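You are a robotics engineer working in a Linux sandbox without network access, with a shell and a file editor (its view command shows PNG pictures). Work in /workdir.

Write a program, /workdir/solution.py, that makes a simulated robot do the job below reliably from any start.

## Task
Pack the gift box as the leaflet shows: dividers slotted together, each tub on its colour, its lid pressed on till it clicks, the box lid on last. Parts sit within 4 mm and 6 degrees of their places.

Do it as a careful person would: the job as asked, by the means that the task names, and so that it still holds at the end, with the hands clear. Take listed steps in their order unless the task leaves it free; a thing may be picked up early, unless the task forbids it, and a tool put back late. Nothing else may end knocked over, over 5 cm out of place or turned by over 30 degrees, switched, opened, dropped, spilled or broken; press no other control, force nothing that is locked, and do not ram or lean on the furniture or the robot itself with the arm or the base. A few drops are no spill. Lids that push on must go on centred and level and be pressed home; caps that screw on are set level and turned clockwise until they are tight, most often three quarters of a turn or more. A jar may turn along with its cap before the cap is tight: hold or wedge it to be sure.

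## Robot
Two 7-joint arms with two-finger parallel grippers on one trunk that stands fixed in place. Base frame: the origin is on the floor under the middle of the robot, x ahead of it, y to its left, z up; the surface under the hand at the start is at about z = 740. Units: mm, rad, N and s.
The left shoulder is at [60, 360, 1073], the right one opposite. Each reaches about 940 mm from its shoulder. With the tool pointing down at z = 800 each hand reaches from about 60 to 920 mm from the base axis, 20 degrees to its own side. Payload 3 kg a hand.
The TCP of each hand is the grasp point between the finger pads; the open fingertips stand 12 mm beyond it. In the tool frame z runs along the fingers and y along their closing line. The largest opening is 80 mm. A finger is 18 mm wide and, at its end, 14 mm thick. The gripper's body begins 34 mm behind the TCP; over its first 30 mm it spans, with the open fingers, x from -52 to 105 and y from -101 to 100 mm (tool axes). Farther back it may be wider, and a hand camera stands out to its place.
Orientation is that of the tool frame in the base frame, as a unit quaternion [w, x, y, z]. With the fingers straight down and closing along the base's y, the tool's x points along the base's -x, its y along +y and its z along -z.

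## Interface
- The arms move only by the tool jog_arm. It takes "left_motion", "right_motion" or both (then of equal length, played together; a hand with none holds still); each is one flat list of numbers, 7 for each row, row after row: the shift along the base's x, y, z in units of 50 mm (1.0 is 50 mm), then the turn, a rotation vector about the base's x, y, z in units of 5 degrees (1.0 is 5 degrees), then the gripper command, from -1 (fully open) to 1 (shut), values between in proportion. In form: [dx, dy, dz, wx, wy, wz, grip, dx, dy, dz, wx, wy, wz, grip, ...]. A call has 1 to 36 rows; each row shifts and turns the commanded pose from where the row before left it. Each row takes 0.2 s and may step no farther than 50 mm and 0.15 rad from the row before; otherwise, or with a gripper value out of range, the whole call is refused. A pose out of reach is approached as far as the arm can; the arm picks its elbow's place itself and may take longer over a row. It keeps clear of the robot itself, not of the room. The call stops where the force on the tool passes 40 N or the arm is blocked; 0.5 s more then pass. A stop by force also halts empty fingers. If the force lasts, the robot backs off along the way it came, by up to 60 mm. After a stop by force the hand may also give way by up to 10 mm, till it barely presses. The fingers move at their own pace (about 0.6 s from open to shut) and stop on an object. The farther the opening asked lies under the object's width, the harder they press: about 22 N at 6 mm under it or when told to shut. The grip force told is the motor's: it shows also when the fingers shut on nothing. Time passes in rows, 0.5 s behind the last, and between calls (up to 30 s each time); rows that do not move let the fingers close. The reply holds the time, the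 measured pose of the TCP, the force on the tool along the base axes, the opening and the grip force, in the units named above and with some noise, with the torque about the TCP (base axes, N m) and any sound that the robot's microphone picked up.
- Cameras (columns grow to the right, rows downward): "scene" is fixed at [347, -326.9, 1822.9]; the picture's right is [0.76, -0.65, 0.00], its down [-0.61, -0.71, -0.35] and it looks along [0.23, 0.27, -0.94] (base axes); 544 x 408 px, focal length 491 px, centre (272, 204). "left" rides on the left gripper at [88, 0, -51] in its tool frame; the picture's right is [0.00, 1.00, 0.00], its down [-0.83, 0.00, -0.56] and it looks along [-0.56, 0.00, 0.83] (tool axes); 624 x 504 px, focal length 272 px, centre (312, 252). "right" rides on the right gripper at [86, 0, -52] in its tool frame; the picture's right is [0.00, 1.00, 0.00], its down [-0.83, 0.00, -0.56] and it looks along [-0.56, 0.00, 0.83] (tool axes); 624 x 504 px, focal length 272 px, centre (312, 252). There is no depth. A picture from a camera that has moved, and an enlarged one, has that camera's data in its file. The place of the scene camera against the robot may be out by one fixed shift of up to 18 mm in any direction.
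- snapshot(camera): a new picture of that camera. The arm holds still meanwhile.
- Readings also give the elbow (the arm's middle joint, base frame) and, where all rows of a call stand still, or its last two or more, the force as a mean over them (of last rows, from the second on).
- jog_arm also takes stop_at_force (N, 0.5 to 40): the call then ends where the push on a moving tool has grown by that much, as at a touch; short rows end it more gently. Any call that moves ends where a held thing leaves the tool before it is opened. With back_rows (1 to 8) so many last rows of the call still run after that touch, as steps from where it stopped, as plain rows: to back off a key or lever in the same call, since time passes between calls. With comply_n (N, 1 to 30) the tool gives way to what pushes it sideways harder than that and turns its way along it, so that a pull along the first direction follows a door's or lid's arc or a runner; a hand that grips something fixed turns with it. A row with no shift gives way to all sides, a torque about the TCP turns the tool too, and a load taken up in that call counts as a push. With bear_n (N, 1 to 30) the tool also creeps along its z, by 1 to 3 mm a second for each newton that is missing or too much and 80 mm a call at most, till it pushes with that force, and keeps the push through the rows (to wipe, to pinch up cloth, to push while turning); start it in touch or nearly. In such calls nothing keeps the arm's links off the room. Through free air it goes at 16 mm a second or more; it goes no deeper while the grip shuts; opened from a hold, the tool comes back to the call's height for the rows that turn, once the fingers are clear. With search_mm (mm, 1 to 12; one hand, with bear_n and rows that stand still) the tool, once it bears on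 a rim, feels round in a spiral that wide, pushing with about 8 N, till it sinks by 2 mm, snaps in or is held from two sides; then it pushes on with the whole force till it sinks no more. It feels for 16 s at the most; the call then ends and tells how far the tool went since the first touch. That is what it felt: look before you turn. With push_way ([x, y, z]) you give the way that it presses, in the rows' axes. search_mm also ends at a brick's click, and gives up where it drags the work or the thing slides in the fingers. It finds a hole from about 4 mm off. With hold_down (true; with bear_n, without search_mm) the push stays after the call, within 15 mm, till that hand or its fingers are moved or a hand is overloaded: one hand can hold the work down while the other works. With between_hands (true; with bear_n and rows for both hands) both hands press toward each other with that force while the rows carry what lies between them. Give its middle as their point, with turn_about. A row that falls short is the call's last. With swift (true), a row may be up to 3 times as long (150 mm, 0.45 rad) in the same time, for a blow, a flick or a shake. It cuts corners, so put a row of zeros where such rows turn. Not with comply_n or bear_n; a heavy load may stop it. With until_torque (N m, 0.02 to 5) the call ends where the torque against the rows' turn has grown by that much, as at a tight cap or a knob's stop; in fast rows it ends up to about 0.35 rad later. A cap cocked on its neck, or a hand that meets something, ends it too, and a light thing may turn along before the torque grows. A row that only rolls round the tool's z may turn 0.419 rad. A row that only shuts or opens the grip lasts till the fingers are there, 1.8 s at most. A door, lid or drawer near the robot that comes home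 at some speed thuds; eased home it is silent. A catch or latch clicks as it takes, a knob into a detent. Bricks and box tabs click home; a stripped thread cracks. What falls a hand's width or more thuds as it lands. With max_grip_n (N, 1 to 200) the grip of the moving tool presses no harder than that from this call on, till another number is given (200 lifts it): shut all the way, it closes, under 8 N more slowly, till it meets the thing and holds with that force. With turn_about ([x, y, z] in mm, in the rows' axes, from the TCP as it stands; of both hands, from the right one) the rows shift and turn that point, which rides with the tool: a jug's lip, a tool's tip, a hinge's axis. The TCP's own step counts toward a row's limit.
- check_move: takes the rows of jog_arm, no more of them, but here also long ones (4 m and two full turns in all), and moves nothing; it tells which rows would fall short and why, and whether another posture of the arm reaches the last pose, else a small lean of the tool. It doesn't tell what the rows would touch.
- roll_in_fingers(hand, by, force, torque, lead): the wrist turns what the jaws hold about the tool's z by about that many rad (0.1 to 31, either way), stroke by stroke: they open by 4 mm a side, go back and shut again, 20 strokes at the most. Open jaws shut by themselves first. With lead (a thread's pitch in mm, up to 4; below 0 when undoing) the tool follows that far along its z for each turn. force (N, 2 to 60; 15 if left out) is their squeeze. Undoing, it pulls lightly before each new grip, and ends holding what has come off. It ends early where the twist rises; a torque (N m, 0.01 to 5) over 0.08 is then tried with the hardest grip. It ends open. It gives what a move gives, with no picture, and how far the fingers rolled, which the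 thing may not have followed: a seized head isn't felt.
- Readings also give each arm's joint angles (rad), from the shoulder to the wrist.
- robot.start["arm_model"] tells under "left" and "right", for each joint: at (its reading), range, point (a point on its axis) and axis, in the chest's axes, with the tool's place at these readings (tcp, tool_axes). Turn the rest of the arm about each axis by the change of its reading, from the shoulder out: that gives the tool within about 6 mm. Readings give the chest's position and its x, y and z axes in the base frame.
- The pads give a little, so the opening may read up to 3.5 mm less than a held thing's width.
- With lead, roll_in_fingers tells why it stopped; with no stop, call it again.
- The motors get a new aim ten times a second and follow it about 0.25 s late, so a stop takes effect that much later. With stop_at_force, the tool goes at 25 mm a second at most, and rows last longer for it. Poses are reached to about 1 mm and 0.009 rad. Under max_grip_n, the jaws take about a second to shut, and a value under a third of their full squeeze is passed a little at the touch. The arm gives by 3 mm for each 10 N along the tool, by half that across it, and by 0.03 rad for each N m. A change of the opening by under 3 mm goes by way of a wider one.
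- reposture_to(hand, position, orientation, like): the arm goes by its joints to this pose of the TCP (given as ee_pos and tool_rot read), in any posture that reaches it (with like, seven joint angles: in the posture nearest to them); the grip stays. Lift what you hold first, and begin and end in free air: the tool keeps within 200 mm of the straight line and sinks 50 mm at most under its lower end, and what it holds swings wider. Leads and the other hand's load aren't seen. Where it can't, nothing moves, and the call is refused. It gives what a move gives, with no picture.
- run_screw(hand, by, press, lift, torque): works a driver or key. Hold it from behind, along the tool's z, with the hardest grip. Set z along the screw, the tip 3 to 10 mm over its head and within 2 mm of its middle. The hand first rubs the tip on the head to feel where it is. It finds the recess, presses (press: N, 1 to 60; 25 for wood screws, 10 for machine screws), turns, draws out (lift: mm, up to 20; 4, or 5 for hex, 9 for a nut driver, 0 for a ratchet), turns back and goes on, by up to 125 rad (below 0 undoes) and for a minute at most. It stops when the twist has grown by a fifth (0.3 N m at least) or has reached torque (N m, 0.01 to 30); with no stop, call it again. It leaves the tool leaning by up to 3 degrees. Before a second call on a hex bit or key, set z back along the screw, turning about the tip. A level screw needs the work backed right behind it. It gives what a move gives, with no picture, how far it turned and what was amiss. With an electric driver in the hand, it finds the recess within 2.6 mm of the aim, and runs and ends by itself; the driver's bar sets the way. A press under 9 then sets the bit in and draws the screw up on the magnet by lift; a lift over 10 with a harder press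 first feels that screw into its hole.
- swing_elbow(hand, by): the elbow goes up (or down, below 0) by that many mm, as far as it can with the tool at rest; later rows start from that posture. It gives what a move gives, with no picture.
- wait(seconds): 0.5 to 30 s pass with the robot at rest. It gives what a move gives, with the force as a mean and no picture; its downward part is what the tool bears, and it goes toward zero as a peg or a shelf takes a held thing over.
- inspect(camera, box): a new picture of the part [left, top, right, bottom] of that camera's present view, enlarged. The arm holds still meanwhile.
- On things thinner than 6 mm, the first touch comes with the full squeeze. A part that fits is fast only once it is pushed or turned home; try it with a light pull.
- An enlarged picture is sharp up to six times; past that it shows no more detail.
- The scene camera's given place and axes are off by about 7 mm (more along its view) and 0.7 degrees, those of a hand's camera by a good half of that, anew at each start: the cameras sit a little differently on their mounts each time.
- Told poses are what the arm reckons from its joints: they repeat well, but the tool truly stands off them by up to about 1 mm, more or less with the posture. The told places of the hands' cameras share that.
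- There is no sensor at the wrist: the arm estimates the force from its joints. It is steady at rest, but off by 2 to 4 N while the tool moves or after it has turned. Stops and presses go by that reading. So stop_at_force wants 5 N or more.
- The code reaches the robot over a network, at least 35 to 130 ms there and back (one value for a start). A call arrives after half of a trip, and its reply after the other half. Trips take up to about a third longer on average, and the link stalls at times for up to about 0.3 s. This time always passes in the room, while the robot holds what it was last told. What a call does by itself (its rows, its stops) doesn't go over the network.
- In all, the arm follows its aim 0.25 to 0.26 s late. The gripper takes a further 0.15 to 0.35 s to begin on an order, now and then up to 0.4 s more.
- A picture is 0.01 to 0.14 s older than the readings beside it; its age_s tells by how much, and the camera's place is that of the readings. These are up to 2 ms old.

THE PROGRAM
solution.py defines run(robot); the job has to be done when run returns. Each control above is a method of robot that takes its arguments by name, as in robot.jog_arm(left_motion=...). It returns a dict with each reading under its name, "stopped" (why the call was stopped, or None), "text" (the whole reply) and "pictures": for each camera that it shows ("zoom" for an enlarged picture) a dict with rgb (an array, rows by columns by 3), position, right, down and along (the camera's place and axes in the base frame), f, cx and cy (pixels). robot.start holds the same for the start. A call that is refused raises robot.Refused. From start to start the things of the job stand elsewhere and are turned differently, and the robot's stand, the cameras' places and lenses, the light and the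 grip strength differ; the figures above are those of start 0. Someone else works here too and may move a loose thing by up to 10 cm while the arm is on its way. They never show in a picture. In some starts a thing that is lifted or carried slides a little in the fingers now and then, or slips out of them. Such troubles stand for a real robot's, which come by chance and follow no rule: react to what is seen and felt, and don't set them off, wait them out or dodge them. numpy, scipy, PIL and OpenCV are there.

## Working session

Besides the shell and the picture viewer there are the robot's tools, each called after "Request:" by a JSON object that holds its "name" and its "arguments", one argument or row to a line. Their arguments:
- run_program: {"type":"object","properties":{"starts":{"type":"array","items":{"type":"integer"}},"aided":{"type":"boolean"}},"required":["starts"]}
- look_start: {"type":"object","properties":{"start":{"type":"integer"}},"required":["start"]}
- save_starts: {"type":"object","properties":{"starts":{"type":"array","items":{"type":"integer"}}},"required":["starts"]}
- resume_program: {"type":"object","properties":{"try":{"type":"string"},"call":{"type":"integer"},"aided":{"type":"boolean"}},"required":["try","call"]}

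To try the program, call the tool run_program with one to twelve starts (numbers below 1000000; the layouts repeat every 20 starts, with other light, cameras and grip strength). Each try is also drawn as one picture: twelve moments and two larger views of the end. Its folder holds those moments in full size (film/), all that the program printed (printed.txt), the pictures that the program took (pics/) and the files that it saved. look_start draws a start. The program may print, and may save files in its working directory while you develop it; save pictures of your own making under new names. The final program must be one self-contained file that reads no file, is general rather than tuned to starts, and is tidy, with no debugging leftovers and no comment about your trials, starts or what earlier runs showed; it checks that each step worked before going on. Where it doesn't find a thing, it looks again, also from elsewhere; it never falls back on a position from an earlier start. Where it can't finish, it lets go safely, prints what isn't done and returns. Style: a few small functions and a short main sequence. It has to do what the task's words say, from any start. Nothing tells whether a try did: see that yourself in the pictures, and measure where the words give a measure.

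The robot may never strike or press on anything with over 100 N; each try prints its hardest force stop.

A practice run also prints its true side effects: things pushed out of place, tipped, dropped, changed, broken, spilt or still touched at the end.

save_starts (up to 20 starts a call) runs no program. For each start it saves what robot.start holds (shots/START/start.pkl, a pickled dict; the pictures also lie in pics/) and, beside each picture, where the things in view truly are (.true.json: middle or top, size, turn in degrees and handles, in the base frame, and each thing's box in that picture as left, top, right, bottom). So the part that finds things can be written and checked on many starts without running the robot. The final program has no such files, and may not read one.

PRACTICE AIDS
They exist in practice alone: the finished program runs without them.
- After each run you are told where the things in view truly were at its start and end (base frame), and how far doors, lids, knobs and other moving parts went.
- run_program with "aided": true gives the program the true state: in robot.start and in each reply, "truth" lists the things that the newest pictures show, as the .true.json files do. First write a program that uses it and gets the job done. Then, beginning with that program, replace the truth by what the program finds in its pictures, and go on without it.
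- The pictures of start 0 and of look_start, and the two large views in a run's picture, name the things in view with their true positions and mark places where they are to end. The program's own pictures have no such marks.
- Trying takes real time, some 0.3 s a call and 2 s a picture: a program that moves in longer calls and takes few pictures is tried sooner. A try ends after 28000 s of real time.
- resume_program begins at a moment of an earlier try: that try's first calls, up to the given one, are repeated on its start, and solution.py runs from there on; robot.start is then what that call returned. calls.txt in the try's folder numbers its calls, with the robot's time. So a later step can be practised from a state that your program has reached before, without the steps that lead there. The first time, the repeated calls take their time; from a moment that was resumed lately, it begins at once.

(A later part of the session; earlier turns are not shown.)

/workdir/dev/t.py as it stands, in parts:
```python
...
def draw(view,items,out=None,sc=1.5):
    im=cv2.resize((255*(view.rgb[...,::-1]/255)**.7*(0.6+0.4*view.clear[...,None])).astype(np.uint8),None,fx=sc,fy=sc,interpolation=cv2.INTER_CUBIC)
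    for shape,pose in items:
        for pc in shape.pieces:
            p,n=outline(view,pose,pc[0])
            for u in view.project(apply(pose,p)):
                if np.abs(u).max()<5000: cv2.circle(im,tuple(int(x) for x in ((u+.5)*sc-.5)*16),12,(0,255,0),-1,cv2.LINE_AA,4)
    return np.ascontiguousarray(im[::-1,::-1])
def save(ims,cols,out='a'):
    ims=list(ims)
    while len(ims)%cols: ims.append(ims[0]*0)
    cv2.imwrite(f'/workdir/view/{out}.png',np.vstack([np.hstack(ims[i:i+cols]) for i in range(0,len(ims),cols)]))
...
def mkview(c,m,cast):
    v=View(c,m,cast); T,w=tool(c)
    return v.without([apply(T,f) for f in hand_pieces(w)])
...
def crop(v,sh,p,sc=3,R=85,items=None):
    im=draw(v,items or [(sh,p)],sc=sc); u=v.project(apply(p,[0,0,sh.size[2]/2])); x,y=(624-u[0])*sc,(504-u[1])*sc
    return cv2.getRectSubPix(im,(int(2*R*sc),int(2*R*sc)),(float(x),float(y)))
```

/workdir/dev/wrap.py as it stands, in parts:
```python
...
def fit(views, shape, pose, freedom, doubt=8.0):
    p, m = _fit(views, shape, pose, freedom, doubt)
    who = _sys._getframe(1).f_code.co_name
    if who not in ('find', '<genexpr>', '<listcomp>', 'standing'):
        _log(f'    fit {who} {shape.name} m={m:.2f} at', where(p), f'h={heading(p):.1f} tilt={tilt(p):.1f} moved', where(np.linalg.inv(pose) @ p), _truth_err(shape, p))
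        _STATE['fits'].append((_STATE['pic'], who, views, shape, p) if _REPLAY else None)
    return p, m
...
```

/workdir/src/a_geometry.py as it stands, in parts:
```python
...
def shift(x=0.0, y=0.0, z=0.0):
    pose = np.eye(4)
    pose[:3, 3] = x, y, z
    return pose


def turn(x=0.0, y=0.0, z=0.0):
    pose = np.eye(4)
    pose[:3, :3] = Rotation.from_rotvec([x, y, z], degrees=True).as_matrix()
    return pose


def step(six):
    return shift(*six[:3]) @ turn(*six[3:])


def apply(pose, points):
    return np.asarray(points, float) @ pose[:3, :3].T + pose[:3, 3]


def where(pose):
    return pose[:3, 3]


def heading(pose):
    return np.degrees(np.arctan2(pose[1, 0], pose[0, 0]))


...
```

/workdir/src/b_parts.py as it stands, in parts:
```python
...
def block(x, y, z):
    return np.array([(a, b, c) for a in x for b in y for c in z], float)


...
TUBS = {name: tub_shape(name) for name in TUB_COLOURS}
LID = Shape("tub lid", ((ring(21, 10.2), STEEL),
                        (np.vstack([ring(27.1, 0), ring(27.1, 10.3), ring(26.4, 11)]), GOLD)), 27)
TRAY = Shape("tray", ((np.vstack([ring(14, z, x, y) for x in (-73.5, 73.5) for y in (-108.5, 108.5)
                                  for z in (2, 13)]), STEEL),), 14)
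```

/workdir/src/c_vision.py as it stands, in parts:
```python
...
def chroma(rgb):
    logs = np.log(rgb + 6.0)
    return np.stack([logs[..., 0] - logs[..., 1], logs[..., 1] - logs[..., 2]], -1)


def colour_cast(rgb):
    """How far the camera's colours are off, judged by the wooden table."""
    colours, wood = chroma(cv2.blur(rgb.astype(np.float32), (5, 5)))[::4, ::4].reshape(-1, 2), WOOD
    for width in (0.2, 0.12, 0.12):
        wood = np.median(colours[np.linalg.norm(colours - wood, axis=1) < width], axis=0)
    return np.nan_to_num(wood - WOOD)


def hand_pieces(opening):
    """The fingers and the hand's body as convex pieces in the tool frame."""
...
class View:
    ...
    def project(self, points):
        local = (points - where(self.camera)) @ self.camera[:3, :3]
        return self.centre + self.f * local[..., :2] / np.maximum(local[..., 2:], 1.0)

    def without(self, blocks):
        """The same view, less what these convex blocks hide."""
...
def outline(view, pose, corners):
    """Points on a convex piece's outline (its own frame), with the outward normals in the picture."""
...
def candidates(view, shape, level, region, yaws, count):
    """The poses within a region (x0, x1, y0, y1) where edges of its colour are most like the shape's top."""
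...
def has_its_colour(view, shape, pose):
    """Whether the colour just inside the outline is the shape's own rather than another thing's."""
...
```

Request:
{"name": "run_program", "arguments": {
  "starts": [1],
  "aided": true
}}

```text
start 1: the program ran to its end; ended at 1196 s after 600 calls; force stops 0; side effects: none; picture: runs/011_start1/film.png
truly, at the start (base frame, mm): gift box middle [557.0, -15.0, 755.0], turned -84.0 degrees; long divider middle [713.0, 262.0, 761.0], turned -89.0 degrees; short divider middle [679.0, 261.0, 761.0], turned -89.0 degrees; short divider middle [645.0, 261.0, 761.0], turned -89.0 degrees; cashew tub middle [473.0, 250.0, 765.0], turned -90.0 degrees; almond tub middle [422.0, 5.0, 761.0], turned -49.0 degrees; pistachio tub middle [553.0, 326.0, 765.0], turned -50.0 degrees; raisin tub middle [500.0, 165.0, 765.0], turned 176.0 degrees; date tub middle [553.0, 250.0, 765.0], turned -10.0 degrees; walnut tub middle [451.0, 401.0, 761.0], turned -73.0 degrees; gift box lid middle [705.0, -320.0, 767.0], turned -90.0 degrees; tub lid middle [552.0, -213.0, 750.0], turned 90.0 degrees; tub lid middle [552.0, -289.0, 750.0], turned 90.0 degrees; tub lid middle [552.0, -365.0, 750.0], turned 90.0 degrees; tub lid middle [472.0, -214.0, 750.0], turned 90.0 degrees; tub lid middle [472.0, -290.0, 750.0], turned 90.0 degrees
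truly, at the end (base frame, mm): gift box middle [557.0, -15.0, 755.0], turned -84.0 degrees; long divider middle [557.0, -15.0, 757.0], turned -84.0 degrees; short divider middle [677.0, 262.0, 761.0], turned -89.0 degrees; short divider middle [643.0, 261.0, 761.0], turned -89.0 degrees; cashew tub middle [584.0, 56.0, 765.0], turned -84.0 degrees; pistachio tub middle [598.0, -73.0, 765.0], turned -44.0 degrees; raisin tub middle [500.0, 165.0, 765.0], turned 176.0 degrees; date tub middle [523.0, -19.0, 765.0], turned -4.0 degrees; walnut tub middle [528.0, -78.0, 765.0], turned -66.0 degrees; gift box lid middle [556.0, 1.0, 810.0], turned -85.0 degrees; tub lid middle [470.0, 84.0, 761.0], turned -50.0 degrees; tub lid middle [533.0, 78.0, 783.0], turned 108.0 degrees; tub lid middle [535.0, 87.0, 804.0], turned 95.0 degrees; tub lid middle [471.0, -210.0, 750.0], turned 90.0 degrees; tub lid middle [533.0, 82.0, 794.0], turned 114.0 degrees; lid tray middle [511.0, -285.0, 746.0], turned -90.0 degrees
the fingers missed the long divider
the fingers missed the long divider
the fingers missed the short divider
the fingers missed the short divider
the fingers missed the short divider
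the fingers missed the short divider
the fingers missed the short divider
the fingers missed the short divider
the fingers missed the short divider
the fingers missed the short divider
no raisin tub is to be seen
no raisin tub is to be seen
no raisin tub is to be seen
no raisin tub is to be seen
the raisin tub is not in its place
the raisin tub is not in its place
the raisin tub is not in its place
the raisin tub is not in its place
the fingers met something beside the tub lid
no room to take a lid
the fingers met something beside the tub lid
the fingers met something beside the tub lid
no room to take a lid
no room to take a lid
the fingers met something beside the tub lid
the fingers met something beside the tub lid
no room to take a lid
no room to take a lid
the fingers met something beside the tub lid
the fingers met something beside the tub lid
no room to take a lid
no room to take a lid
the fingers met something beside the tub lid
no room to take a lid
the box lid is not seen in the hand
the box lid is not to be seen
the box lid is not where it was
the box lid is not to be seen
```

```bash
cd /workdir; head -c 9000 runs/011_start1/log.txt; tail -1 runs/011_start1/log.txt; du -sh runs/011_start1
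```

```text
== get_ready call 0
  #4 snapshot {'camera': 'left'}
    find box [554. -17.   6.]
  #7 snapshot {'camera': 'right'}
    fit calibrate box m=0.80 at [553.5  -9.1 743.1] h=6.4 tilt=0.6 moved [-0.4 -0.7  1.2] err [-3.3  5.8  3.1] dyaw 0.4 ttilt 0
  #9 snapshot {'camera': 'right'}
    fit calibrate box m=0.81 at [550.5 -13.5 742.5] h=6.3 tilt=0.4 moved [-0.3  0.5  1.6] err [-6.4  1.5  2.5] dyaw 0.3 ttilt 0
  #11 snapshot {'camera': 'right'}
    fit calibrate box m=0.80 at [551.5 -16.8 743.5] h=6.2 tilt=0.2 moved [-0.8  0.2  2.8] err [-5.5 -1.8  3.5] dyaw 0.2 ttilt 0
    mount [-3.7  0.3  4.3] [-0.2 -0.3  0.1] box [556.6 -14.2 740. ] 6.01 err [-0.4  0.8  0. ] dyaw 0.0 ttilt 0
  #14 snapshot {'camera': 'left'}
    fit calibrate box m=0.84 at [553.2 -16.2 742.6] h=6.2 tilt=0.2 moved [-0.  -0.1  0.3] err [-3.8 -1.2  2.6] dyaw 0.2 ttilt 0
  #16 snapshot {'camera': 'left'}
    fit calibrate box m=0.80 at [552.7 -13.4 741.9] h=6.1 tilt=0.1 moved [-0.3 -0.3  1.7] err [-4.3  1.6  1.9] dyaw 0.1 ttilt 0
  #18 snapshot {'camera': 'left'}
    fit calibrate box m=0.89 at [555.2 -12.9 743.4] h=6.1 tilt=0.1 moved [-0.7 -0.2  2.8] err [-1.8  2.1  3.4] dyaw 0.1 ttilt 0
    mount [1.4 1.1 3.9] [-0.  -0.1  0.2] box [556.1 -15.2 740. ] 5.82 err [-0.9 -0.2  0. ] dyaw -0.2 ttilt 0
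== pack_divider long divider  call 19
  #21 snapshot {'camera': 'left'}
    find long divider [710. 262. -89.]
  #23 snapshot {'camera': 'left'}
    fit pick long divider m=0.84 at [712.4 261.5 747.7] h=-89.8 tilt=0.0 moved [0.5 2.2 0. ] err [-0.6 -0.5 -0.3] dyaw -0.8 ttilt 0
    settle x1 [ 0.35  0.15  0.59 -0.    0.16  0.14] goal [712.2 330.5 799.7]
  #25 t=59.5 left [712.6, 330.2, 768.7] F [-0.2, 0.4, 1.2] w 20.3 {'stop_at_force': 8} 
!! SETBACK the fingers missed the long divider
  #33 snapshot {'camera': 'left'}
    find long divider [713. 261. -90.]
  #35 snapshot {'camera': 'left'}
    fit pick long divider m=0.78 at [712.6 262.  748.3] h=-89.9 tilt=0.0 moved [-0.6 -0.2  0. ] err [-0.4 -0.   0.3] dyaw 0.1 ttilt 0
    settle x4 [0.22 0.17 0.05 0.24 0.08 0.06] goal [712.4 331.  800.3]
  #40 t=89.9 left [712.8, 331.3, 767.6] F [-0.5, 0.7, 0.8] w 20.2 {'stop_at_force': 8} 
!! SETBACK the fingers missed the long divider
  #48 snapshot {'camera': 'left'}
    find long divider [710. 261. -89.] [711. 231. -89.]
  #50 snapshot {'camera': 'left'}
    fit pick long divider m=0.85 at [712.4 261.9 748. ] h=-89.8 tilt=0.0 moved [-0.4  2.2  0. ] err [-0.6 -0.1 -0. ] dyaw -0.8 ttilt 0
    settle x1 [ 0.07 -0.14  0.49  0.16  0.    0.04] goal [712.2 330.9 800. ]
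  #52 t=116.3 left [712.4, 330.6, 768.7] F [-0.3, 0.8, 0.8] w 19.8 {'stop_at_force': 8} 
  #57 snapshot {'camera': 'left'}
  #58 snapshot {'camera': 'right'}
    fit held_at long divider m=0.74 at [535.9 -16.3 802.7] h=-84.3 tilt=1.0 moved [-0.7 -0.4 -3.2] err [-0.1  0.5 -1.3] dyaw -0.3 ttilt 0
    fit refind_box box m=0.79 at [556.1 -14.7 739.7] h=5.9 tilt=0.0 moved [ 0.1  0.5 -0.3] err [-0.9  0.3 -0.3] dyaw -0.1 ttilt 0
    settle x4 [ 0.27 -0.26 -0.18 -0.15  0.13  0.09] goal [549.6  53.6 797.9]
  #63 t=137.4 left [549.8, 53.7, 766.6] F [-1.7, -1.8, -1.5] w 2.1 {'stop_at_force': 7} eft hand): the force on the tool changed by as muc
== pack_divider short divider  call 66
  #68 snapshot {'camera': 'left'}
    find short divider [644. 261. -90.] [679. 261. -90.] [645. 233. -90.] [645. 288. -90.]
  #70 snapshot {'camera': 'left'}
    fit pick short divider m=0.84 at [644.5 261.2 748.5] h=-90.0 tilt=0.0 moved [-0.7  0.   0. ] err [-0.5  0.2  0.5] dyaw 0.0 ttilt 0
    settle x2 [ 0.06  0.18 -0.19 -0.08  0.08  0.08] goal [644.5 296.2 800.5]
  #73 t=161.5 left [644.4, 296.5, 768.8] F [1.0, -3.2, -0.6] w 19.5 {'stop_at_force': 8} 
!! SETBACK the fingers missed the short divider
  #81 snapshot {'camera': 'left'}
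    find short divider [678. 261. -90.] [644. 261. -90.] [644. 232. -90.]
  #83 snapshot {'camera': 'left'}
    fit pick short divider m=0.84 at [678.4 261.7 748.1] h=-89.9 tilt=0.0 moved [-0.5  0.1  0. ] err [-0.6  0.7  0.1] dyaw 0.1 ttilt 0
    settle x4 [-0.16  0.12  0.13  0.    0.   -0.02] goal [678.3 296.7 800.1]
  #88 t=191.9 left [679.0, 296.8, 767.3] F [0.0, 0.1, 1.0] w 19.7 {'stop_at_force': 8} 
!! SETBACK the fingers missed the short divider
  #96 snapshot {'camera': 'left'}
    find short divider [645. 261. -90.] [679. 261. -90.] [645. 232. -90.] [645. 290. -90.]
  #98 snapshot {'camera': 'left'}
    fit pick short divider m=0.84 at [644.6 261.  748.4] h=-90.1 tilt=0.0 moved [-0.3  0.1  0. ] err [-0.4 -0.   0.4] dyaw -0.1 ttilt 0
    settle x4 [ 0.46 -0.02 -0.07 -0.16  0.16  0.28] goal [644.7 296.  800.4]
  #103 t=222.5 left [644.0, 296.2, 767.8] F [1.5, 0.5, -0.6] w 19.7 {'stop_at_force': 8} 
!! SETBACK the fingers missed the short divider
  #111 snapshot {'camera': 'left'}
    find short divider [678. 262. -90.] [643. 261. -90.] [644. 232. -89.] [643. 290. -90.]
  #113 snapshot {'camera': 'left'}
    fit pick short divider m=0.83 at [677.8 262.  748. ] h=-90.0 tilt=0.0 moved [-0.5 -0.2  0. ] err [-0.2  1.  -0. ] dyaw -0.0 ttilt 0
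    settle x4 [-0.    0.98 -0.03 -0.    0.   -0.34] goal [677.8 297.  800. ]
  #118 t=253.3 left [677.6, 297.9, 768.2] F [0.0, 0.9, 1.0] w 19.5 {'stop_at_force': 8} 
!! SETBACK the fingers missed the short divider
== pack_divider short divider  call 124
  #126 snapshot {'camera': 'left'}
    find short divider [643. 261. -90.] [678. 261. -90.] [644. 234. -89.] [678. 232. -89.]
  #128 snapshot {'camera': 'left'}
    fit pick short divider m=0.77 at [643.5 261.6 748.2] h=-90.0 tilt=0.0 moved [-0.9  0.   0. ] err [-0.5  0.6  0.2] dyaw -0.0 ttilt 0
    settle x2 [ 0.17 -0.16 -0.35 -0.   -0.16 -0.03] goal [643.5 296.6 800.2]
  #131 t=281.4 left [643.4, 296.3, 768.1] F [-2.7, -0.1, 2.5] w 19.8 {'stop_at_force': 8} 
!! SETBACK the fingers missed the short divider
  #139 snapshot {'camera': 'left'}
    find short divider [677. 261. -90.] [643. 261. -90.] [677. 232. -90.] [643. 234. -89.]
  #141 snapshot {'camera': 'left'}
    fit pick short divider m=0.73 at [677.2 261.9 748.1] h=-90.0 tilt=0.0 moved [-0.6  0.1  0. ] err [-0.8 -0.1  0.1] dyaw -1.0 ttilt 0
    settle x4 [ 0.23  0.06 -0.1   0.08  0.24  0.04] goal [677.1 296.9 800.1]
  #146 t=311.8 left [676.7, 297.2, 767.5] F [-1.1, -1.0, 1.3] w 20.3 {'stop_at_force': 8} 
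!! SETBACK the fingers missed the short divider
  #154 snapshot {'camera': 'left'}
    find short divider [677. 261. -89.] [643. 261. -89.] [643. 232. -89.] [642. 291. -89.]
  #156 snapshot {'camera': 'left'}
    fit pick short divider m=0.85 at [676.4 262.3 748.3] h=-89.7 tilt=0.0 moved [-1.4 -0.5  0. ] err [-0.6  0.3  0.3] dyaw -0.7 ttilt 0
    settle x3 [-0.16  0.08 -0.    0.08  0.08  0.19] goal [676.2 297.3 800.3]
  #160 t=341.2 left [676.7, 297.5, 767.2] F [-0.4, -0.7, 3.4] w 19.8 {'stop_at_force': 8} 
!! SETBACK the fingers missed the short divider
  #168 snapshot {'camera': 'left'}
    find short divider [643. 261. -89.] [677. 261. -89.] [643. 290. -90.] [643. 232. -89.]
  #170 snapshot {'camera': 'left'}
    fit pick short divider m=0.78 at [642.7 261.9 748.3] h=-89.9 tilt=0.0 moved [-0.9 -0.1  0. ] err [-0.3  0.9  0.3] dyaw -0.9 ttilt 0
    settle x4 [ 0.15  0.29 -0.36  0.32 -0.32 -0.28] goal [642.7 296.9 800.3]
  #175 t=371.7 left [642.6, 296.5, 768.4] F [0.4, -0.7, 1.8] w 20.0 {'stop_at_force': 8} 
!! SETBACK the fingers missed the short divider
== pack_tub pistachio call 181
  #183 snapshot {'camera': 'left'}
    find tray [514. 251.   1.]
    find pistachio tub [554. 327.   0.]
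    find walnut tub [451. 400.   0.]
    find almond tub [422.   5.   0.]
    find date tub [554. 250.   0.]
    find cashew tub [473. 250.  -0.]
    choose [553.8 326.2 744. ] yaw -45 room 7.0
  #185 snapshot {'camera': 'left'}
    fit pick pistachio tub m=0.83 at [552.  326.5 743.9] h=-45.0 tilt=0.0 moved [-1.5 -1.  -0.1] err [-1.   0.5 -0.2] ttilt 0
    settle x4 [ 0.41  0.05 -0.37 -0.32  0.13  0.18] goal [552.  326.5 815.4]
  #190 t=402.1 left [552.0, 326.2, 783.4] F [-1.3, -0.9, -0.1] w 70.1 {'stop_at_force': 8} 
  #194 snapshot {'camera': 'left'}
    fit held_at pistachio tub m=0.67 at [597.8 -79.  801.1] h=-39.3 tilt=0.7 moved [ 0.3 -0.3 -0.7] err [-0.5  0.1 -1. ] ttilt 1
    fit refind_box box m=0.75 at [556.2 -14.7 739.4] h=5.8 tilt=0.0 moved [ 0.1 -0.  -0.3] err [-0.8  0.3 -0.6] dyaw -0.2 ttilt 0
    settle x4 [-0.49 -0.59  0.5   0.09 -0.03 -0.03] goal [597.1 -78.6 815.6]
  #199 t=419.9 left [598.0, -78.4, 783.3] F [-0.2, 1.8, -0.8] w 50.9 {'stop_at_force': 7} eft hand): the force on the tool changed by as muc
== pack_tub walnut call 201
  #203 snapshot {'camera': 'left'}
    find tray [513. 247.   0.]
    find walnut tub [452. 400.   0.]
    find almond tub [422.   6.   0.]
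    find date tub [554. 249.   0.]
    find cashew tub [473. 250.  -0.]
    choose [451.5 400.8 740. ] yaw -45 room 7.0
  #205 snapshot {'camera': 'left'}
    fit pick walnut tub m=0.75 at [449.9 401.4 739.8] h=-45.0 tilt=0.0 moved [-1.6 -0.7 -0.2] err [-1.1  0.4 -0.3] ttilt 0
    settle x4 [-0.5   0.69  0.68  0.04  0real 1531 calls 601
84M	runs/011_start1
```

```bash
cd /workdir && cat > dev/calls.py <<'E'
import pickle,sys
C=pickle.load(open(f'/workdir/runs/{sys.argv[1]}/calls.pkl','rb'))
for i in range(int(sys.argv[2]),int(sys.argv[3])):
    n,kw,r=C[i]
    h='left' if 'left_motion' in kw or kw.get('camera')=='left' else 'right'
    if 't' in r and h+'_ee_pos' in r: print(i,n,h,len(kw.get(h+'_motion',[]))//7,r['t'],r[h+'_ee_pos'],r[h+'_tool_rot'],r[h+'_contact_force'],r[h+'_gripper_width'],r[h+'_gripper_force'],(r['stopped'] or '')[20:60])
    else: print(i,n,h)
E
python dev/calls.py 011_start1 22 29; python dev/calls.py 011_start1 52 67; python dev/calls.py 011_start1 186 202;  grep -n "close_tub" runs/011_start1/log.txt | head -3; grep -v snapshot runs/011_start1/log.txt | awk '/close_tub/{n++} n==1' | head -24 | cut -c1-200;  grep -v snapshot runs/011_start1/log.txt | awk '/close_tub/{n++} n==2' | head -14 | cut -c1-200
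```

```text
22 jog_arm left 21 54.2 [689.1, 331.3, 829.7] [0.002, 0.703, 0.711, -0.001] [2.4, -1.6, 0.5] 20.3 0.0 
23 snapshot left
24 jog_arm left 5 56.0 [711.8, 330.4, 799.1] [0.001, 0.707, 0.708, 0.001] [1.5, -2.8, 1.3] 20.3 0.0 
25 jog_arm left 14 59.5 [712.6, 330.2, 768.7] [0.001, 0.707, 0.708, 0.001] [-0.2, 0.4, 1.2] 20.3 0.1 
26 jog_arm left 4 61.3 [712.7, 330.2, 768.7] [0.001, 0.707, 0.708, 0.001] [0.5, 0.3, 0.9] 9.4 22.6 
27 jog_arm left 4 63.1 [712.6, 330.1, 768.7] [-0.003, 0.706, 0.708, 0.002] [0.0, 0.3, 1.4] 19.5 0.1 
28 jog_arm left 6 64.9 [712.6, 330.4, 839.8] [-0.003, 0.706, 0.708, 0.002] [1.5, 0.2, -0.1] 19.5 0.2 
52 jog_arm left 14 116.3 [712.4, 330.6, 768.7] [0.001, 0.706, 0.708, -0.001] [-0.3, 0.8, 0.8] 19.8 0.0 
53 jog_arm left 4 118.1 [712.5, 330.8, 769.9] [0.0, 0.706, 0.708, 0.0] [-0.4, 0.0, 2.9] 2.1 22.7 
54 jog_arm left 6 119.9 [712.0, 331.0, 828.4] [0.001, 0.706, 0.708, -0.001] [-0.2, -0.1, -1.3] 2.1 22.9 
55 jog_arm left 15 123.5 [529.6, 51.7, 826.1] [-0.001, 0.672, 0.741, 0.001] [-0.6, 0.0, -1.8] 2.1 22.9 
56 jog_arm right 17 127.5 [382.0, -33.3, 953.1] [0.207, -0.048, 0.977, 0.008] [-0.2, -1.5, 1.6] 80.0 0.0 
57 snapshot left
58 snapshot right
59 jog_arm left 5 129.6 [548.8, 53.6, 798.5] [0.006, 0.671, 0.741, -0.004] [-0.8, 0.1, 1.6] 2.1 23.5 
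60 jog_arm left 4 131.0 [550.2, 53.4, 797.4] [0.005, 0.668, 0.744, -0.003] [0.1, 0.4, 1.4] 2.1 22.7 
61 jog_arm left 4 132.4 [549.4, 53.9, 798.2] [0.005, 0.671, 0.741, -0.008] [0.9, 0.8, 1.0] 2.1 22.9 
62 jog_arm left 4 133.8 [549.3, 53.9, 798.1] [0.005, 0.671, 0.741, -0.003] [0.2, 1.6, 0.3] 2.1 23.1 
63 jog_arm left 16 137.4 [549.8, 53.7, 766.6] [0.005, 0.671, 0.741, -0.003] [-1.7, -1.8, -1.5] 2.1 22.6 eft hand): the force on the tool changed
64 jog_arm left 4 139.1 [549.8, 53.7, 766.6] [0.005, 0.671, 0.741, -0.003] [-1.8, -1.8, -1.3] 12.2 0.0 
65 jog_arm left 6 140.9 [549.0, 53.7, 839.7] [0.005, 0.671, 0.741, -0.003] [0.9, -0.5, 0.3] 12.2 0.1 
66 jog_arm right 17 144.9 [496.2, -395.4, 999.6] [0.001, 0.0, 1.0, -0.002] [-1.9, 0.9, 0.6] 80.0 0.1 
186 jog_arm left 4 394.5 [551.6, 327.0, 815.5] [-0.001, 0.383, 0.924, 0.0] [-0.5, 1.7, 2.4] 70.1 0.0 
187 jog_arm left 4 395.9 [552.3, 326.0, 815.4] [0.001, 0.381, 0.925, -0.001] [0.2, 2.1, 1.5] 70.1 0.2 
188 jog_arm left 4 397.3 [552.6, 327.4, 815.5] [0.001, 0.381, 0.925, -0.001] [0.7, 1.6, 1.6] 70.1 0.0 
189 jog_arm left 4 398.7 [551.6, 326.5, 815.8] [0.0, 0.384, 0.923, 0.003] [0.8, 2.4, 0.6] 70.1 0.0 
190 jog_arm left 14 402.1 [552.0, 326.2, 783.4] [-0.002, 0.384, 0.923, -0.001] [-1.3, -0.9, -0.1] 70.1 0.1 
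191 jog_arm left 4 404.0 [551.9, 326.0, 783.5] [-0.002, 0.384, 0.923, -0.001] [-1.7, -0.9, -0.1] 50.9 23.1 
192 jog_arm left 6 405.8 [551.0, 326.5, 845.0] [-0.002, 0.384, 0.923, -0.001] [-0.5, -1.7, 0.8] 50.9 22.8 
193 jog_arm left 18 410.0 [597.5, -78.6, 841.3] [0.003, 0.336, 0.942, 0.002] [-3.7, -1.1, 0.7] 50.9 22.9 
194 snapshot left
195 jog_arm left 4 411.6 [596.9, -79.1, 815.5] [-0.003, 0.335, 0.942, 0.0] [-0.9, -1.7, 1.2] 50.9 23.0 
196 jog_arm left 4 413.1 [596.9, -79.1, 815.6] [-0.003, 0.335, 0.942, 0.0] [-1.1, -1.4, 0.9] 50.9 23.0 
197 jog_arm left 4 414.5 [597.0, -77.4, 816.2] [-0.003, 0.335, 0.942, 0.0] [-0.5, -2.2, 1.9] 50.9 23.5 
198 jog_arm left 4 415.9 [597.6, -78.0, 815.1] [-0.003, 0.335, 0.942, 0.0] [-0.5, -2.6, 1.6] 50.9 22.8 
199 jog_arm left 16 419.9 [598.0, -78.4, 783.3] [-0.005, 0.336, 0.942, 0.001] [-0.2, 1.8, -0.8] 50.9 22.6 eft hand): the force on the tool changed
200 jog_arm left 4 421.7 [598.0, -78.4, 783.3] [-0.005, 0.336, 0.942, 0.001] [0.0, 1.2, -0.7] 61.0 0.0 
201 jog_arm left 6 423.5 [598.8, -78.2, 840.0] [-0.005, 0.335, 0.942, 0.001] [-1.8, 1.7, -0.1] 61.0 0.0 
196:== close_tub raisin call 307
249:== close_tub cashew call 372
286:== close_tub date call 420
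== close_tub raisin call 307
    find tray [ 514. -292.    0.]
    find tub lid [ 552. -213.    0.] [ 553. -366.   -0.] [ 472. -290.    0.] [ 472. -366.    0.] [ 552. -289.    0.] [ 472. -213.    0.]
    find box lid [ 706. -319.    0.]
    choose [ 552.  -289.5  744. ] yaw 35 room 7.0
    fit pick tub lid m=0.93 at [ 552.3 -288.7  743.9] h=35.0 tilt=0.0 moved [ 0.7  0.5 -0.1] err [ 0.3  0.3 -0.6] ttilt 0
    settle x1 [ 0.27 -0.12 -0.12 -0.14  0.07 -0.02] goal [ 552.3 -288.7  775.9]
  #313 t=643.3 right [552.4, -288.4, 757.1] F [-0.2, 0.8, 1.1] w 64.0 {'stop_at_force': 8} 
    fit held_at tub lid m=0.69 at [533.6  72.5 837.5] h=50.7 tilt=1.3 moved [-0.6  0.1  1.4] err [-0.3  0.6  0. ] ttilt 0
    fit locate raisin tub m=0.10 at [514.5  50.3 743.1] h=50.6 tilt=0.0 moved [0.2 1.2 0. ] err [  14.5 -114.7   -1. ] ttilt 0
!! SETBACK the raisin tub is not in its place
    find tray [ 513. -290.   -1.]
    find tub lid [ 553. -365.    0.] [ 472. -289.   -0.] [ 552. -212.    0.] [ 471. -213.    0.] [ 472. -365.   -0.]
    find box lid [ 705. -321.   -0.]
    choose [ 471.8 -289.9  744. ] yaw 30 room 7.0
    fit pick tub lid m=0.83 at [ 472.3 -289.   744. ] h=30.0 tilt=0.0 moved [ 0.8  0.6 -0. ] err [ 0.3  1.  -0.5] ttilt 0
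    settle x4 [ 0.06  0.33 -0.05  0.12 -0.44  0.09] goal [ 472.3 -289.   776. ]
  #330 t=677.1 right [472.2, -289.4, 757.9] F [1.0, -1.2, 0.1] w 64.0 {'stop_at_force': 8} 
    fit held_at tub lid m=0.60 at [533.7  72.4 837. ] h=50.4 tilt=1.0 moved [0.  0.4 1. ] err [-0.2  0.5  0.5] ttilt 0
    fit locate raisin tub m=0.05 at [514.7  48.6 743.1] h=50.6 tilt=0.0 moved [-1.  -0.1 -0. ] err [  14.7 -116.4   -1. ] ttilt 0
!! SETBACK the raisin tub is not in its place
    find tray [ 513. -292.    0.]
    find tub lid [ 553. -213.   -0.] [ 553. -366.   -0.] [ 473. -366.    0.] [ 472. -213.   -0.]
    find box lid [ 705. -319.    0.]
== close_tub cashew call 372
    find tray [ 514. -292.   -0.]
    find tub lid [ 472. -366.   -0.] [ 472. -213.   -0.]
    find box lid [ 706. -319.    0.]
    choose [ 471.8 -213.8  744. ] yaw 0 room 1.5
    fit pick tub lid m=0.84 at [ 472.4 -213.   743.9] h=-0.0 tilt=0.0 moved [ 0.6  0.8 -0.1] err [ 0.4  1.  -0.6] ttilt 0
    settle x4 [-0.03 -0.12  0.46  0.11 -0.34  0.46] goal [ 472.4 -213.   775.9]
  #381 t=781.8 right [473.0, -212.8, 764.8] F [0.0, -0.1, 2.0] w 63.7 {'stop_at_force': 8} ght hand): the force on the tool changed by as muc
!! SETBACK the fingers met something beside the tub lid
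    find tray [ 512. -290.    0.]
    find tub lid [ 472. -366.    0.] [ 471. -213.    0.]
    find box lid [ 705. -321.    0.]
    choose [ 471.8 -214.   744. ] yaw 45 room 0.7
!! SETBACK no room to take a lid
```

```bash
cd /workdir && cat >> dev/t.py <<'E'
import re
class Run:
    def __init__(s,name):
        d=glob.glob(f'/workdir/runs/{name}*')[0]; s.C=pickle.load(open(d+'/calls.pkl','rb')); s.log=open(d+'/log.txt').read()
        ms=[np.array(re.findall(r'-?\d+\.?\d*(?:e-?\d+)?',l)[:6],float) for l in s.log.split('\n') if l.startswith('    mount')]
        s.M={'right':step(ms[-2]),'left':step(ms[-1])} if len(ms)>1 else {'right':np.eye(4),'left':np.eye(4)}
        s.cast={h:colour_cast(cv2.imdecode(s.C[0][2]['pictures'][h]['rgb'],1)) for h in s.M}
    def read(s,n):
        while 'left_ee_pos' not in s.C[n][2]: n-=1
        return s.C[n][2]
    def view(s,n,both=True):
        h=s.C[n][1]['camera']; c=dict(list(s.C[n][2]['pictures'].values())[0]); c['rgb']=cv2.imdecode(c['rgb'],1); c['read']=s.read(n); c['hand']=h
        v=mkview(c,s.M[h],s.cast[h])
        T,w=tool(c,'left' if h=='right' else 'right')
        return v.without([apply(T,f) for f in hand_pieces(w)]) if both else v
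    def tool(s,n,h): return tool({'read':s.read(n)},h)[0]
    def truth(s,n): return s.C[n][2].get('truth') or []
E
cat > dev/t10.py <<'E'
LOAD='abc'; exec(open('/workdir/dev/t.py').read())
R=Run('011')
for h in('left','right'):
    cmd=R.tool(0,h); q0=np.array(R.C[0][2][h+'_joint angles'])
    for i,(n,kw,r) in enumerate(R.C):
        if n!='jog_arm' or h+'_motion' not in kw: continue
        if r['stopped']: break
        rows=np.reshape(kw[h+'_motion'],(-1,7))
        for row in rows:
            cmd[:3,3]+=row[:3]*50; cmd[:3,:3]=turn(*row[3:6]*5)[:3,:3]@cmd[:3,:3]
        m=R.tool(i,h); q=np.array(r[h+'_joint angles'])
        if h=='left' and i<48: print(i,h,'move',(rows.sum(0)[:3]*50).round(),'e',where(m)-where(cmd),Rotation.from_matrix(m[:3,:3]@cmd[:3,:3].T).as_rotvec(degrees=True),'dq',np.round((q-q0)*1000).astype(int))
        q0=q
v=R.view(183); v=v.without([apply(shift(556,-15,740)@turn(z=6), block((-71, 71), (-105, 105), (0, 40)))])
sh=TUBS['raisin']
for p0 in candidates(v,sh,742,(296,856,-265,685),[0],8):
    p,m=fit([v],sh,p0,[8,8,1,0,0,0]); print(where(p0),where(p),m,has_its_colour(v,sh,p))
p,m=fit([v],sh,shift(500,165,744),[2,2,0,0,0,0],2); print(m)
pts,n=outline(v,p,sh.pieces[0][0])
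for k in (1,2,3,4): print(np.median(chroma(v.read((v.project(apply(p,pts))-k*n)[None])[0][0]),0)-v.cast)
save([draw(v,[(sh,p)],sc=1.5),cv2.resize(crop(v,sh,p,sc=6,R=40,items=[(LID,shift(0,0,0))]),(756,756))],2)
E
python dev/t10.py
```

```text
2 left move [ 37.  44. -29.] e [ 0.3 -0.2 -0.4] [0. 0. 0.] dq [-45 147 -58 -70 -22 -77 -85]
3 left move [ -50. -210.   60.] e [-0.4  0.1 -0.4] [ 0.01 -0.19  0.23] dq [ 194  -37  244 -152   89  260  393]
5 left move [ 15. 223. -60.] e [-0.34 -0.   -1.05] [0.1  0.04 0.11] dq [-198  -68 -267  262  -96 -262 -419]
13 left move [  22. -378.  -99.] e [-0.57 -0.08 -1.05] [-0.01 -0.03 -0.12] dq [ 383  637  311 -525  -79  -30  731]
15 left move [10.  0. 40.] e [-0.5  -0.16 -0.15] [-0.09 -0.08  0.28] dq [-114 -101  110   80  -82 -125 -719]
17 left move [ 50.  20. -41.] e [-0.12  0.07 -0.35] [ 0.01 -0.03 -0.14] dq [  35  264  -16 -337 -307  389 -649]
19 left move [-81. 359. 100.] e [ 0.13  0.14 -0.25] [ 0.18  0.01 -0.24] dq [-415 -796 -298  778  501 -238  609]
20 left move [ 100. -100.  -70.] e [ 0.18 -0.38 -0.55] [-0.17  0.05 -0.01] dq [  94  460   92 -375  -58    6  228]
22 left move [  94.   67. -100.] e [-0.35  0.12 -0.52] [-0.19  0.09  0.11] dq [ -258   391   140  -258  -265  -178 -1521]
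24 left move [ 23.  -1. -30.] e [-0.7  -0.03 -1.11] [-0.19 -0.07 -0.03] dq [  33  114  -28 -112  -30   -2    3]
25 left move [  0.   0. -31.] e [-0.26 -0.37 -0.1 ] [-0.19 -0.23 -0.18] dq [ 17  64 -21 -24 -17 -42  12]
26 left move [0. 0. 0.] e [-0.16 -0.37 -0.1 ] [-0.19 -0.23 -0.18] dq [ 0  0  0 -2  0  0  0]
27 left move [0. 0. 0.] e [-0.26 -0.47 -0.1 ] [ 0.22  0.01 -0.1 ] dq [ 6  2 -3 -3 -4 11  4]
28 left move [ 0.  0. 71.] e [-0.26 -0.17 -0.3 ] [ 0.22  0.01 -0.1 ] dq [ -35 -143   47   38   48  104  -28]
29 left move [-217.   34.  160.] e [-0.21 -1.   -1.  ] [-0.01 -0.24  0.13] dq [   0 -899  -84  743  378   93 1269]
32 left move [150. -49. -29.] e [-0.46 -0.52 -1.4 ] [0.12 0.03 0.13] dq [  14  538   91 -582 -183  167  213]
34 left move [  47.   15. -139.] e [-0.47 -0.61 -0.93] [-0.05 -0.35  0.08] dq [ -152   361   127   -81  -319  -298 -1400]
36 left move [ 20.   1. -30.] e [ 0.11 -0.28 -1.38] [ 0.03 -0.11  0.03] dq [  42  110  -37 -108  -27    7    3]
37 left move [-1. -0.  0.] e [-0.   -0.55 -1.43] [ 0.11  0.14 -0.03] dq [ 0 -2  2  2  0  0  0]
38 left move [0. 0. 0.] e [-0.22 -0.72 -1.38] [-0.13  0.06 -0.09] dq [ -6  -2   2   7   2 -11  -1]
39 left move [ 0.  0. -0.] e [-0.43 -0.9  -1.43] [-0.37 -0.03 -0.15] dq [0 0 0 0 0 0 0]
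40 left move [  0.   0. -32.] e [-0.05 -0.57 -2.09] [-0.29 -0.11 -0.13] dq [ 30  65 -35 -26 -29 -42  19]
41 left move [0. 0. 0.] e [-0.05 -0.57 -1.89] [-0.29 -0.11 -0.13] dq [0 0 0 0 0 0 0]
42 left move [0. 0. 0.] e [-0.15 -0.47 -1.89] [-0.29 -0.11 -0.13] dq [0 0 0 0 0 0 0]
43 left move [ 0.  0. 72.] e [-0.75 -0.77 -1.89] [-0.13 -0.11 -0.21] dq [ -63 -136   80   40   45  105  -26]
44 left move [-216.   34.  160.] e [-0.9  -0.99 -2.39] [-0.12 -0.36 -0.09] dq [ -47 -946  -50  741  576   84 1139]
47 left move [  60. -150. -100.] e [-0.45 -1.22 -2.29] [-0.01 -0.32  0.03] dq [ 105  510  185 -263 -320  -93  524]
[500. 165. 742.] [500.14 164.12 741.63] 0.7444933920704846 False
[498. 177. 742.] [493.94 174.99 741.93] 0.38270765535039686 False
[648. 215. 742.] [649.46 219.11 742.01] 0.27138215771949126 False
[488. 163. 742.] [488.35 162.67 742.03] 0.2200480233344835 False
[ 542. -173.  742.] [ 541.47 -163.27  741.85] 0.440111106035514 False
[554. 325. 742.] [554.06 326.76 741.8 ] 0.7663775781790415 False
[646. 305. 742.] [648.5  302.9  742.04] 0.23513056042109762 False
[454. 161. 742.] [456.43 162.38 742.  ] 0.1534814458739754 False
0.7180616740088106
[0.11 0.42]
[0.17 0.67]
[0.19 0.8 ]
[0.26 0.84]
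```

View /workdir/view/a.png

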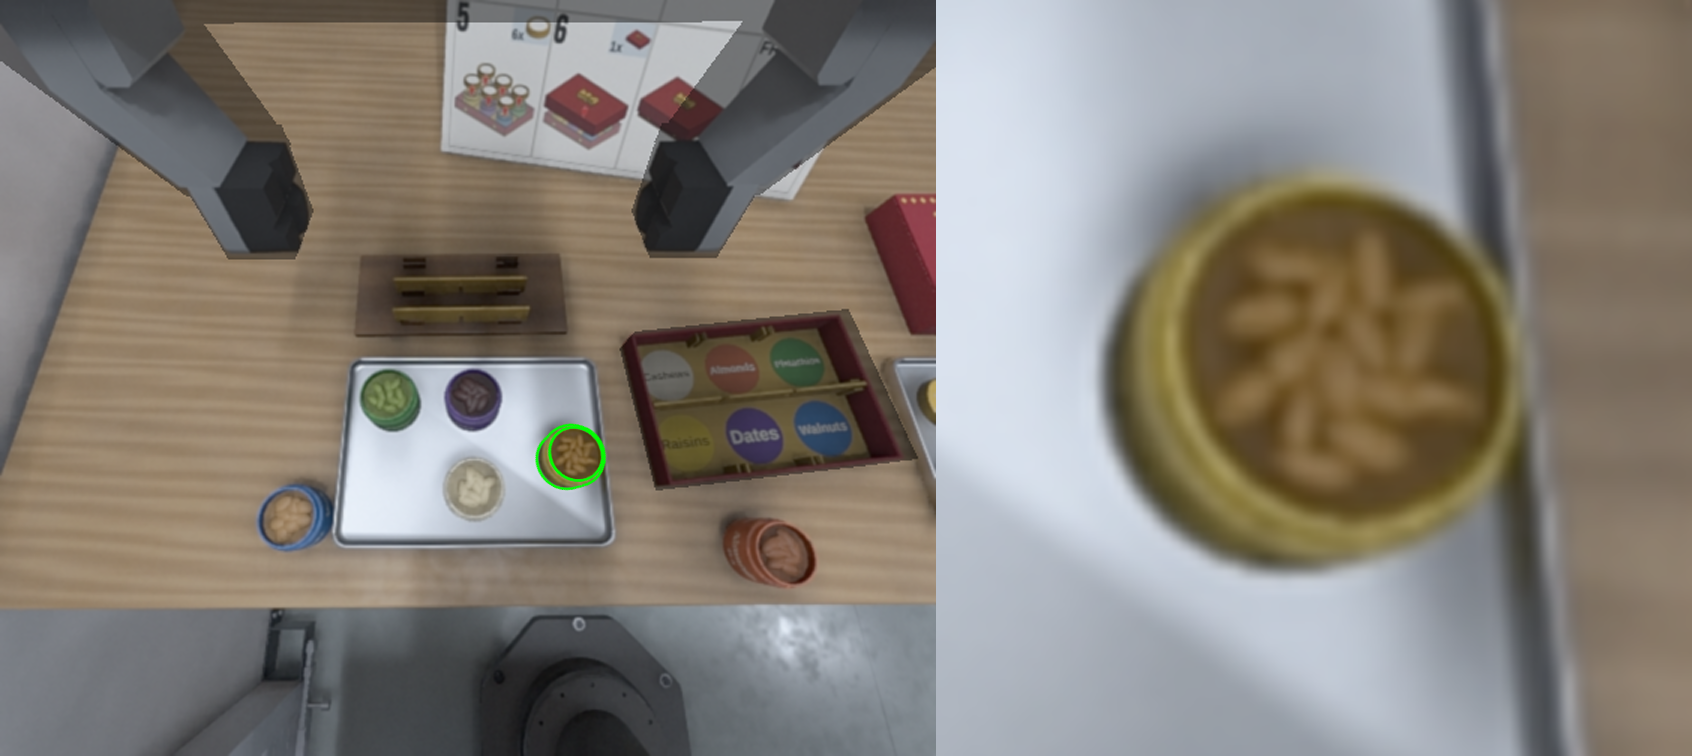

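```bash
cd /workdir && cat > dev/t11.py <<'E'
LOAD='abc'; exec(open('/workdir/dev/t.py').read())
R=Run('011')
ns=[i for i,c in enumerate(R.C) if c[0]=='snapshot' and c[1]['camera']=='right' and 305<i<385]
ims=[]
for n in ns:
    t=[t for t in R.truth(n) if 'tray' in t['name'] and t['centre'][1]<0]
    v=R.view(n); p0=shift(512,-289.5,740)
    p,m=fit([v],TRAY,p0,[3,3,0,0,0,2],3)
    print(n,where(p),round(heading(p),1),round(m,2),[(x['centre'],x['size'],x['yaw']) for x in t])
v=R.view(ns[-2]); p=shift(512,-289.3,740)
for n in (ns[0],ns[-2]):
  v=R.view(n)
  # rectified at rim height and floor height
  for z in (753,744):
    xs=np.arange(612,412,-.28); ys=np.arange(-150,-270,-.28)
    g=np.stack(np.meshgrid(xs,ys,[z],indexing='ij'),-1)[:,:,0]
    im=v.read(v.project(g))[0][...,::-1]; im=(255*(im/255)**.7).astype(np.uint8).copy()
    for d in (0,5,10):
        cv2.rectangle(im,(int((-150-(-289.3+122.5-d))/.28),int((612-(512+87.5-d))/.28)),(900,int((612-(512-87.5+d))/.28)),(0,255,0),1)
    ims.append(im)
save(ims,4)
E
python dev/t11.py
```

```text
309 [ 511.7  -289.81  740.  ] 0.2 0.53 []
311 [ 510.85 -290.49  740.  ] 0.4 0.44 []
317 [ 512.  -289.5  740. ] 0.0 0.0 []
323 [ 511.66 -289.47  740.  ] 0.4 0.53 []
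325 [ 512.78 -288.53  740.  ] 0.2 0.43 []
334 [ 512.  -289.5  740. ] 0.0 0.0 []
340 [ 513.   -290.96  740.  ] 0.1 0.71 []
342 [ 510.93 -288.98  740.  ] 0.2 0.6 []
351 [ 512.  -289.5  740. ] 0.0 0.0 []
357 [ 511.67 -289.76  740.  ] 0.2 0.54 []
359 [ 511.92 -290.21  740.  ] 0.3 0.52 []
368 [ 512.  -289.5  740. ] 0.0 0.0 []
374 [ 511.82 -289.71  740.  ] 0.3 0.58 []
376 [ 510.88 -289.71  740.  ] 0.4 0.37 []
```

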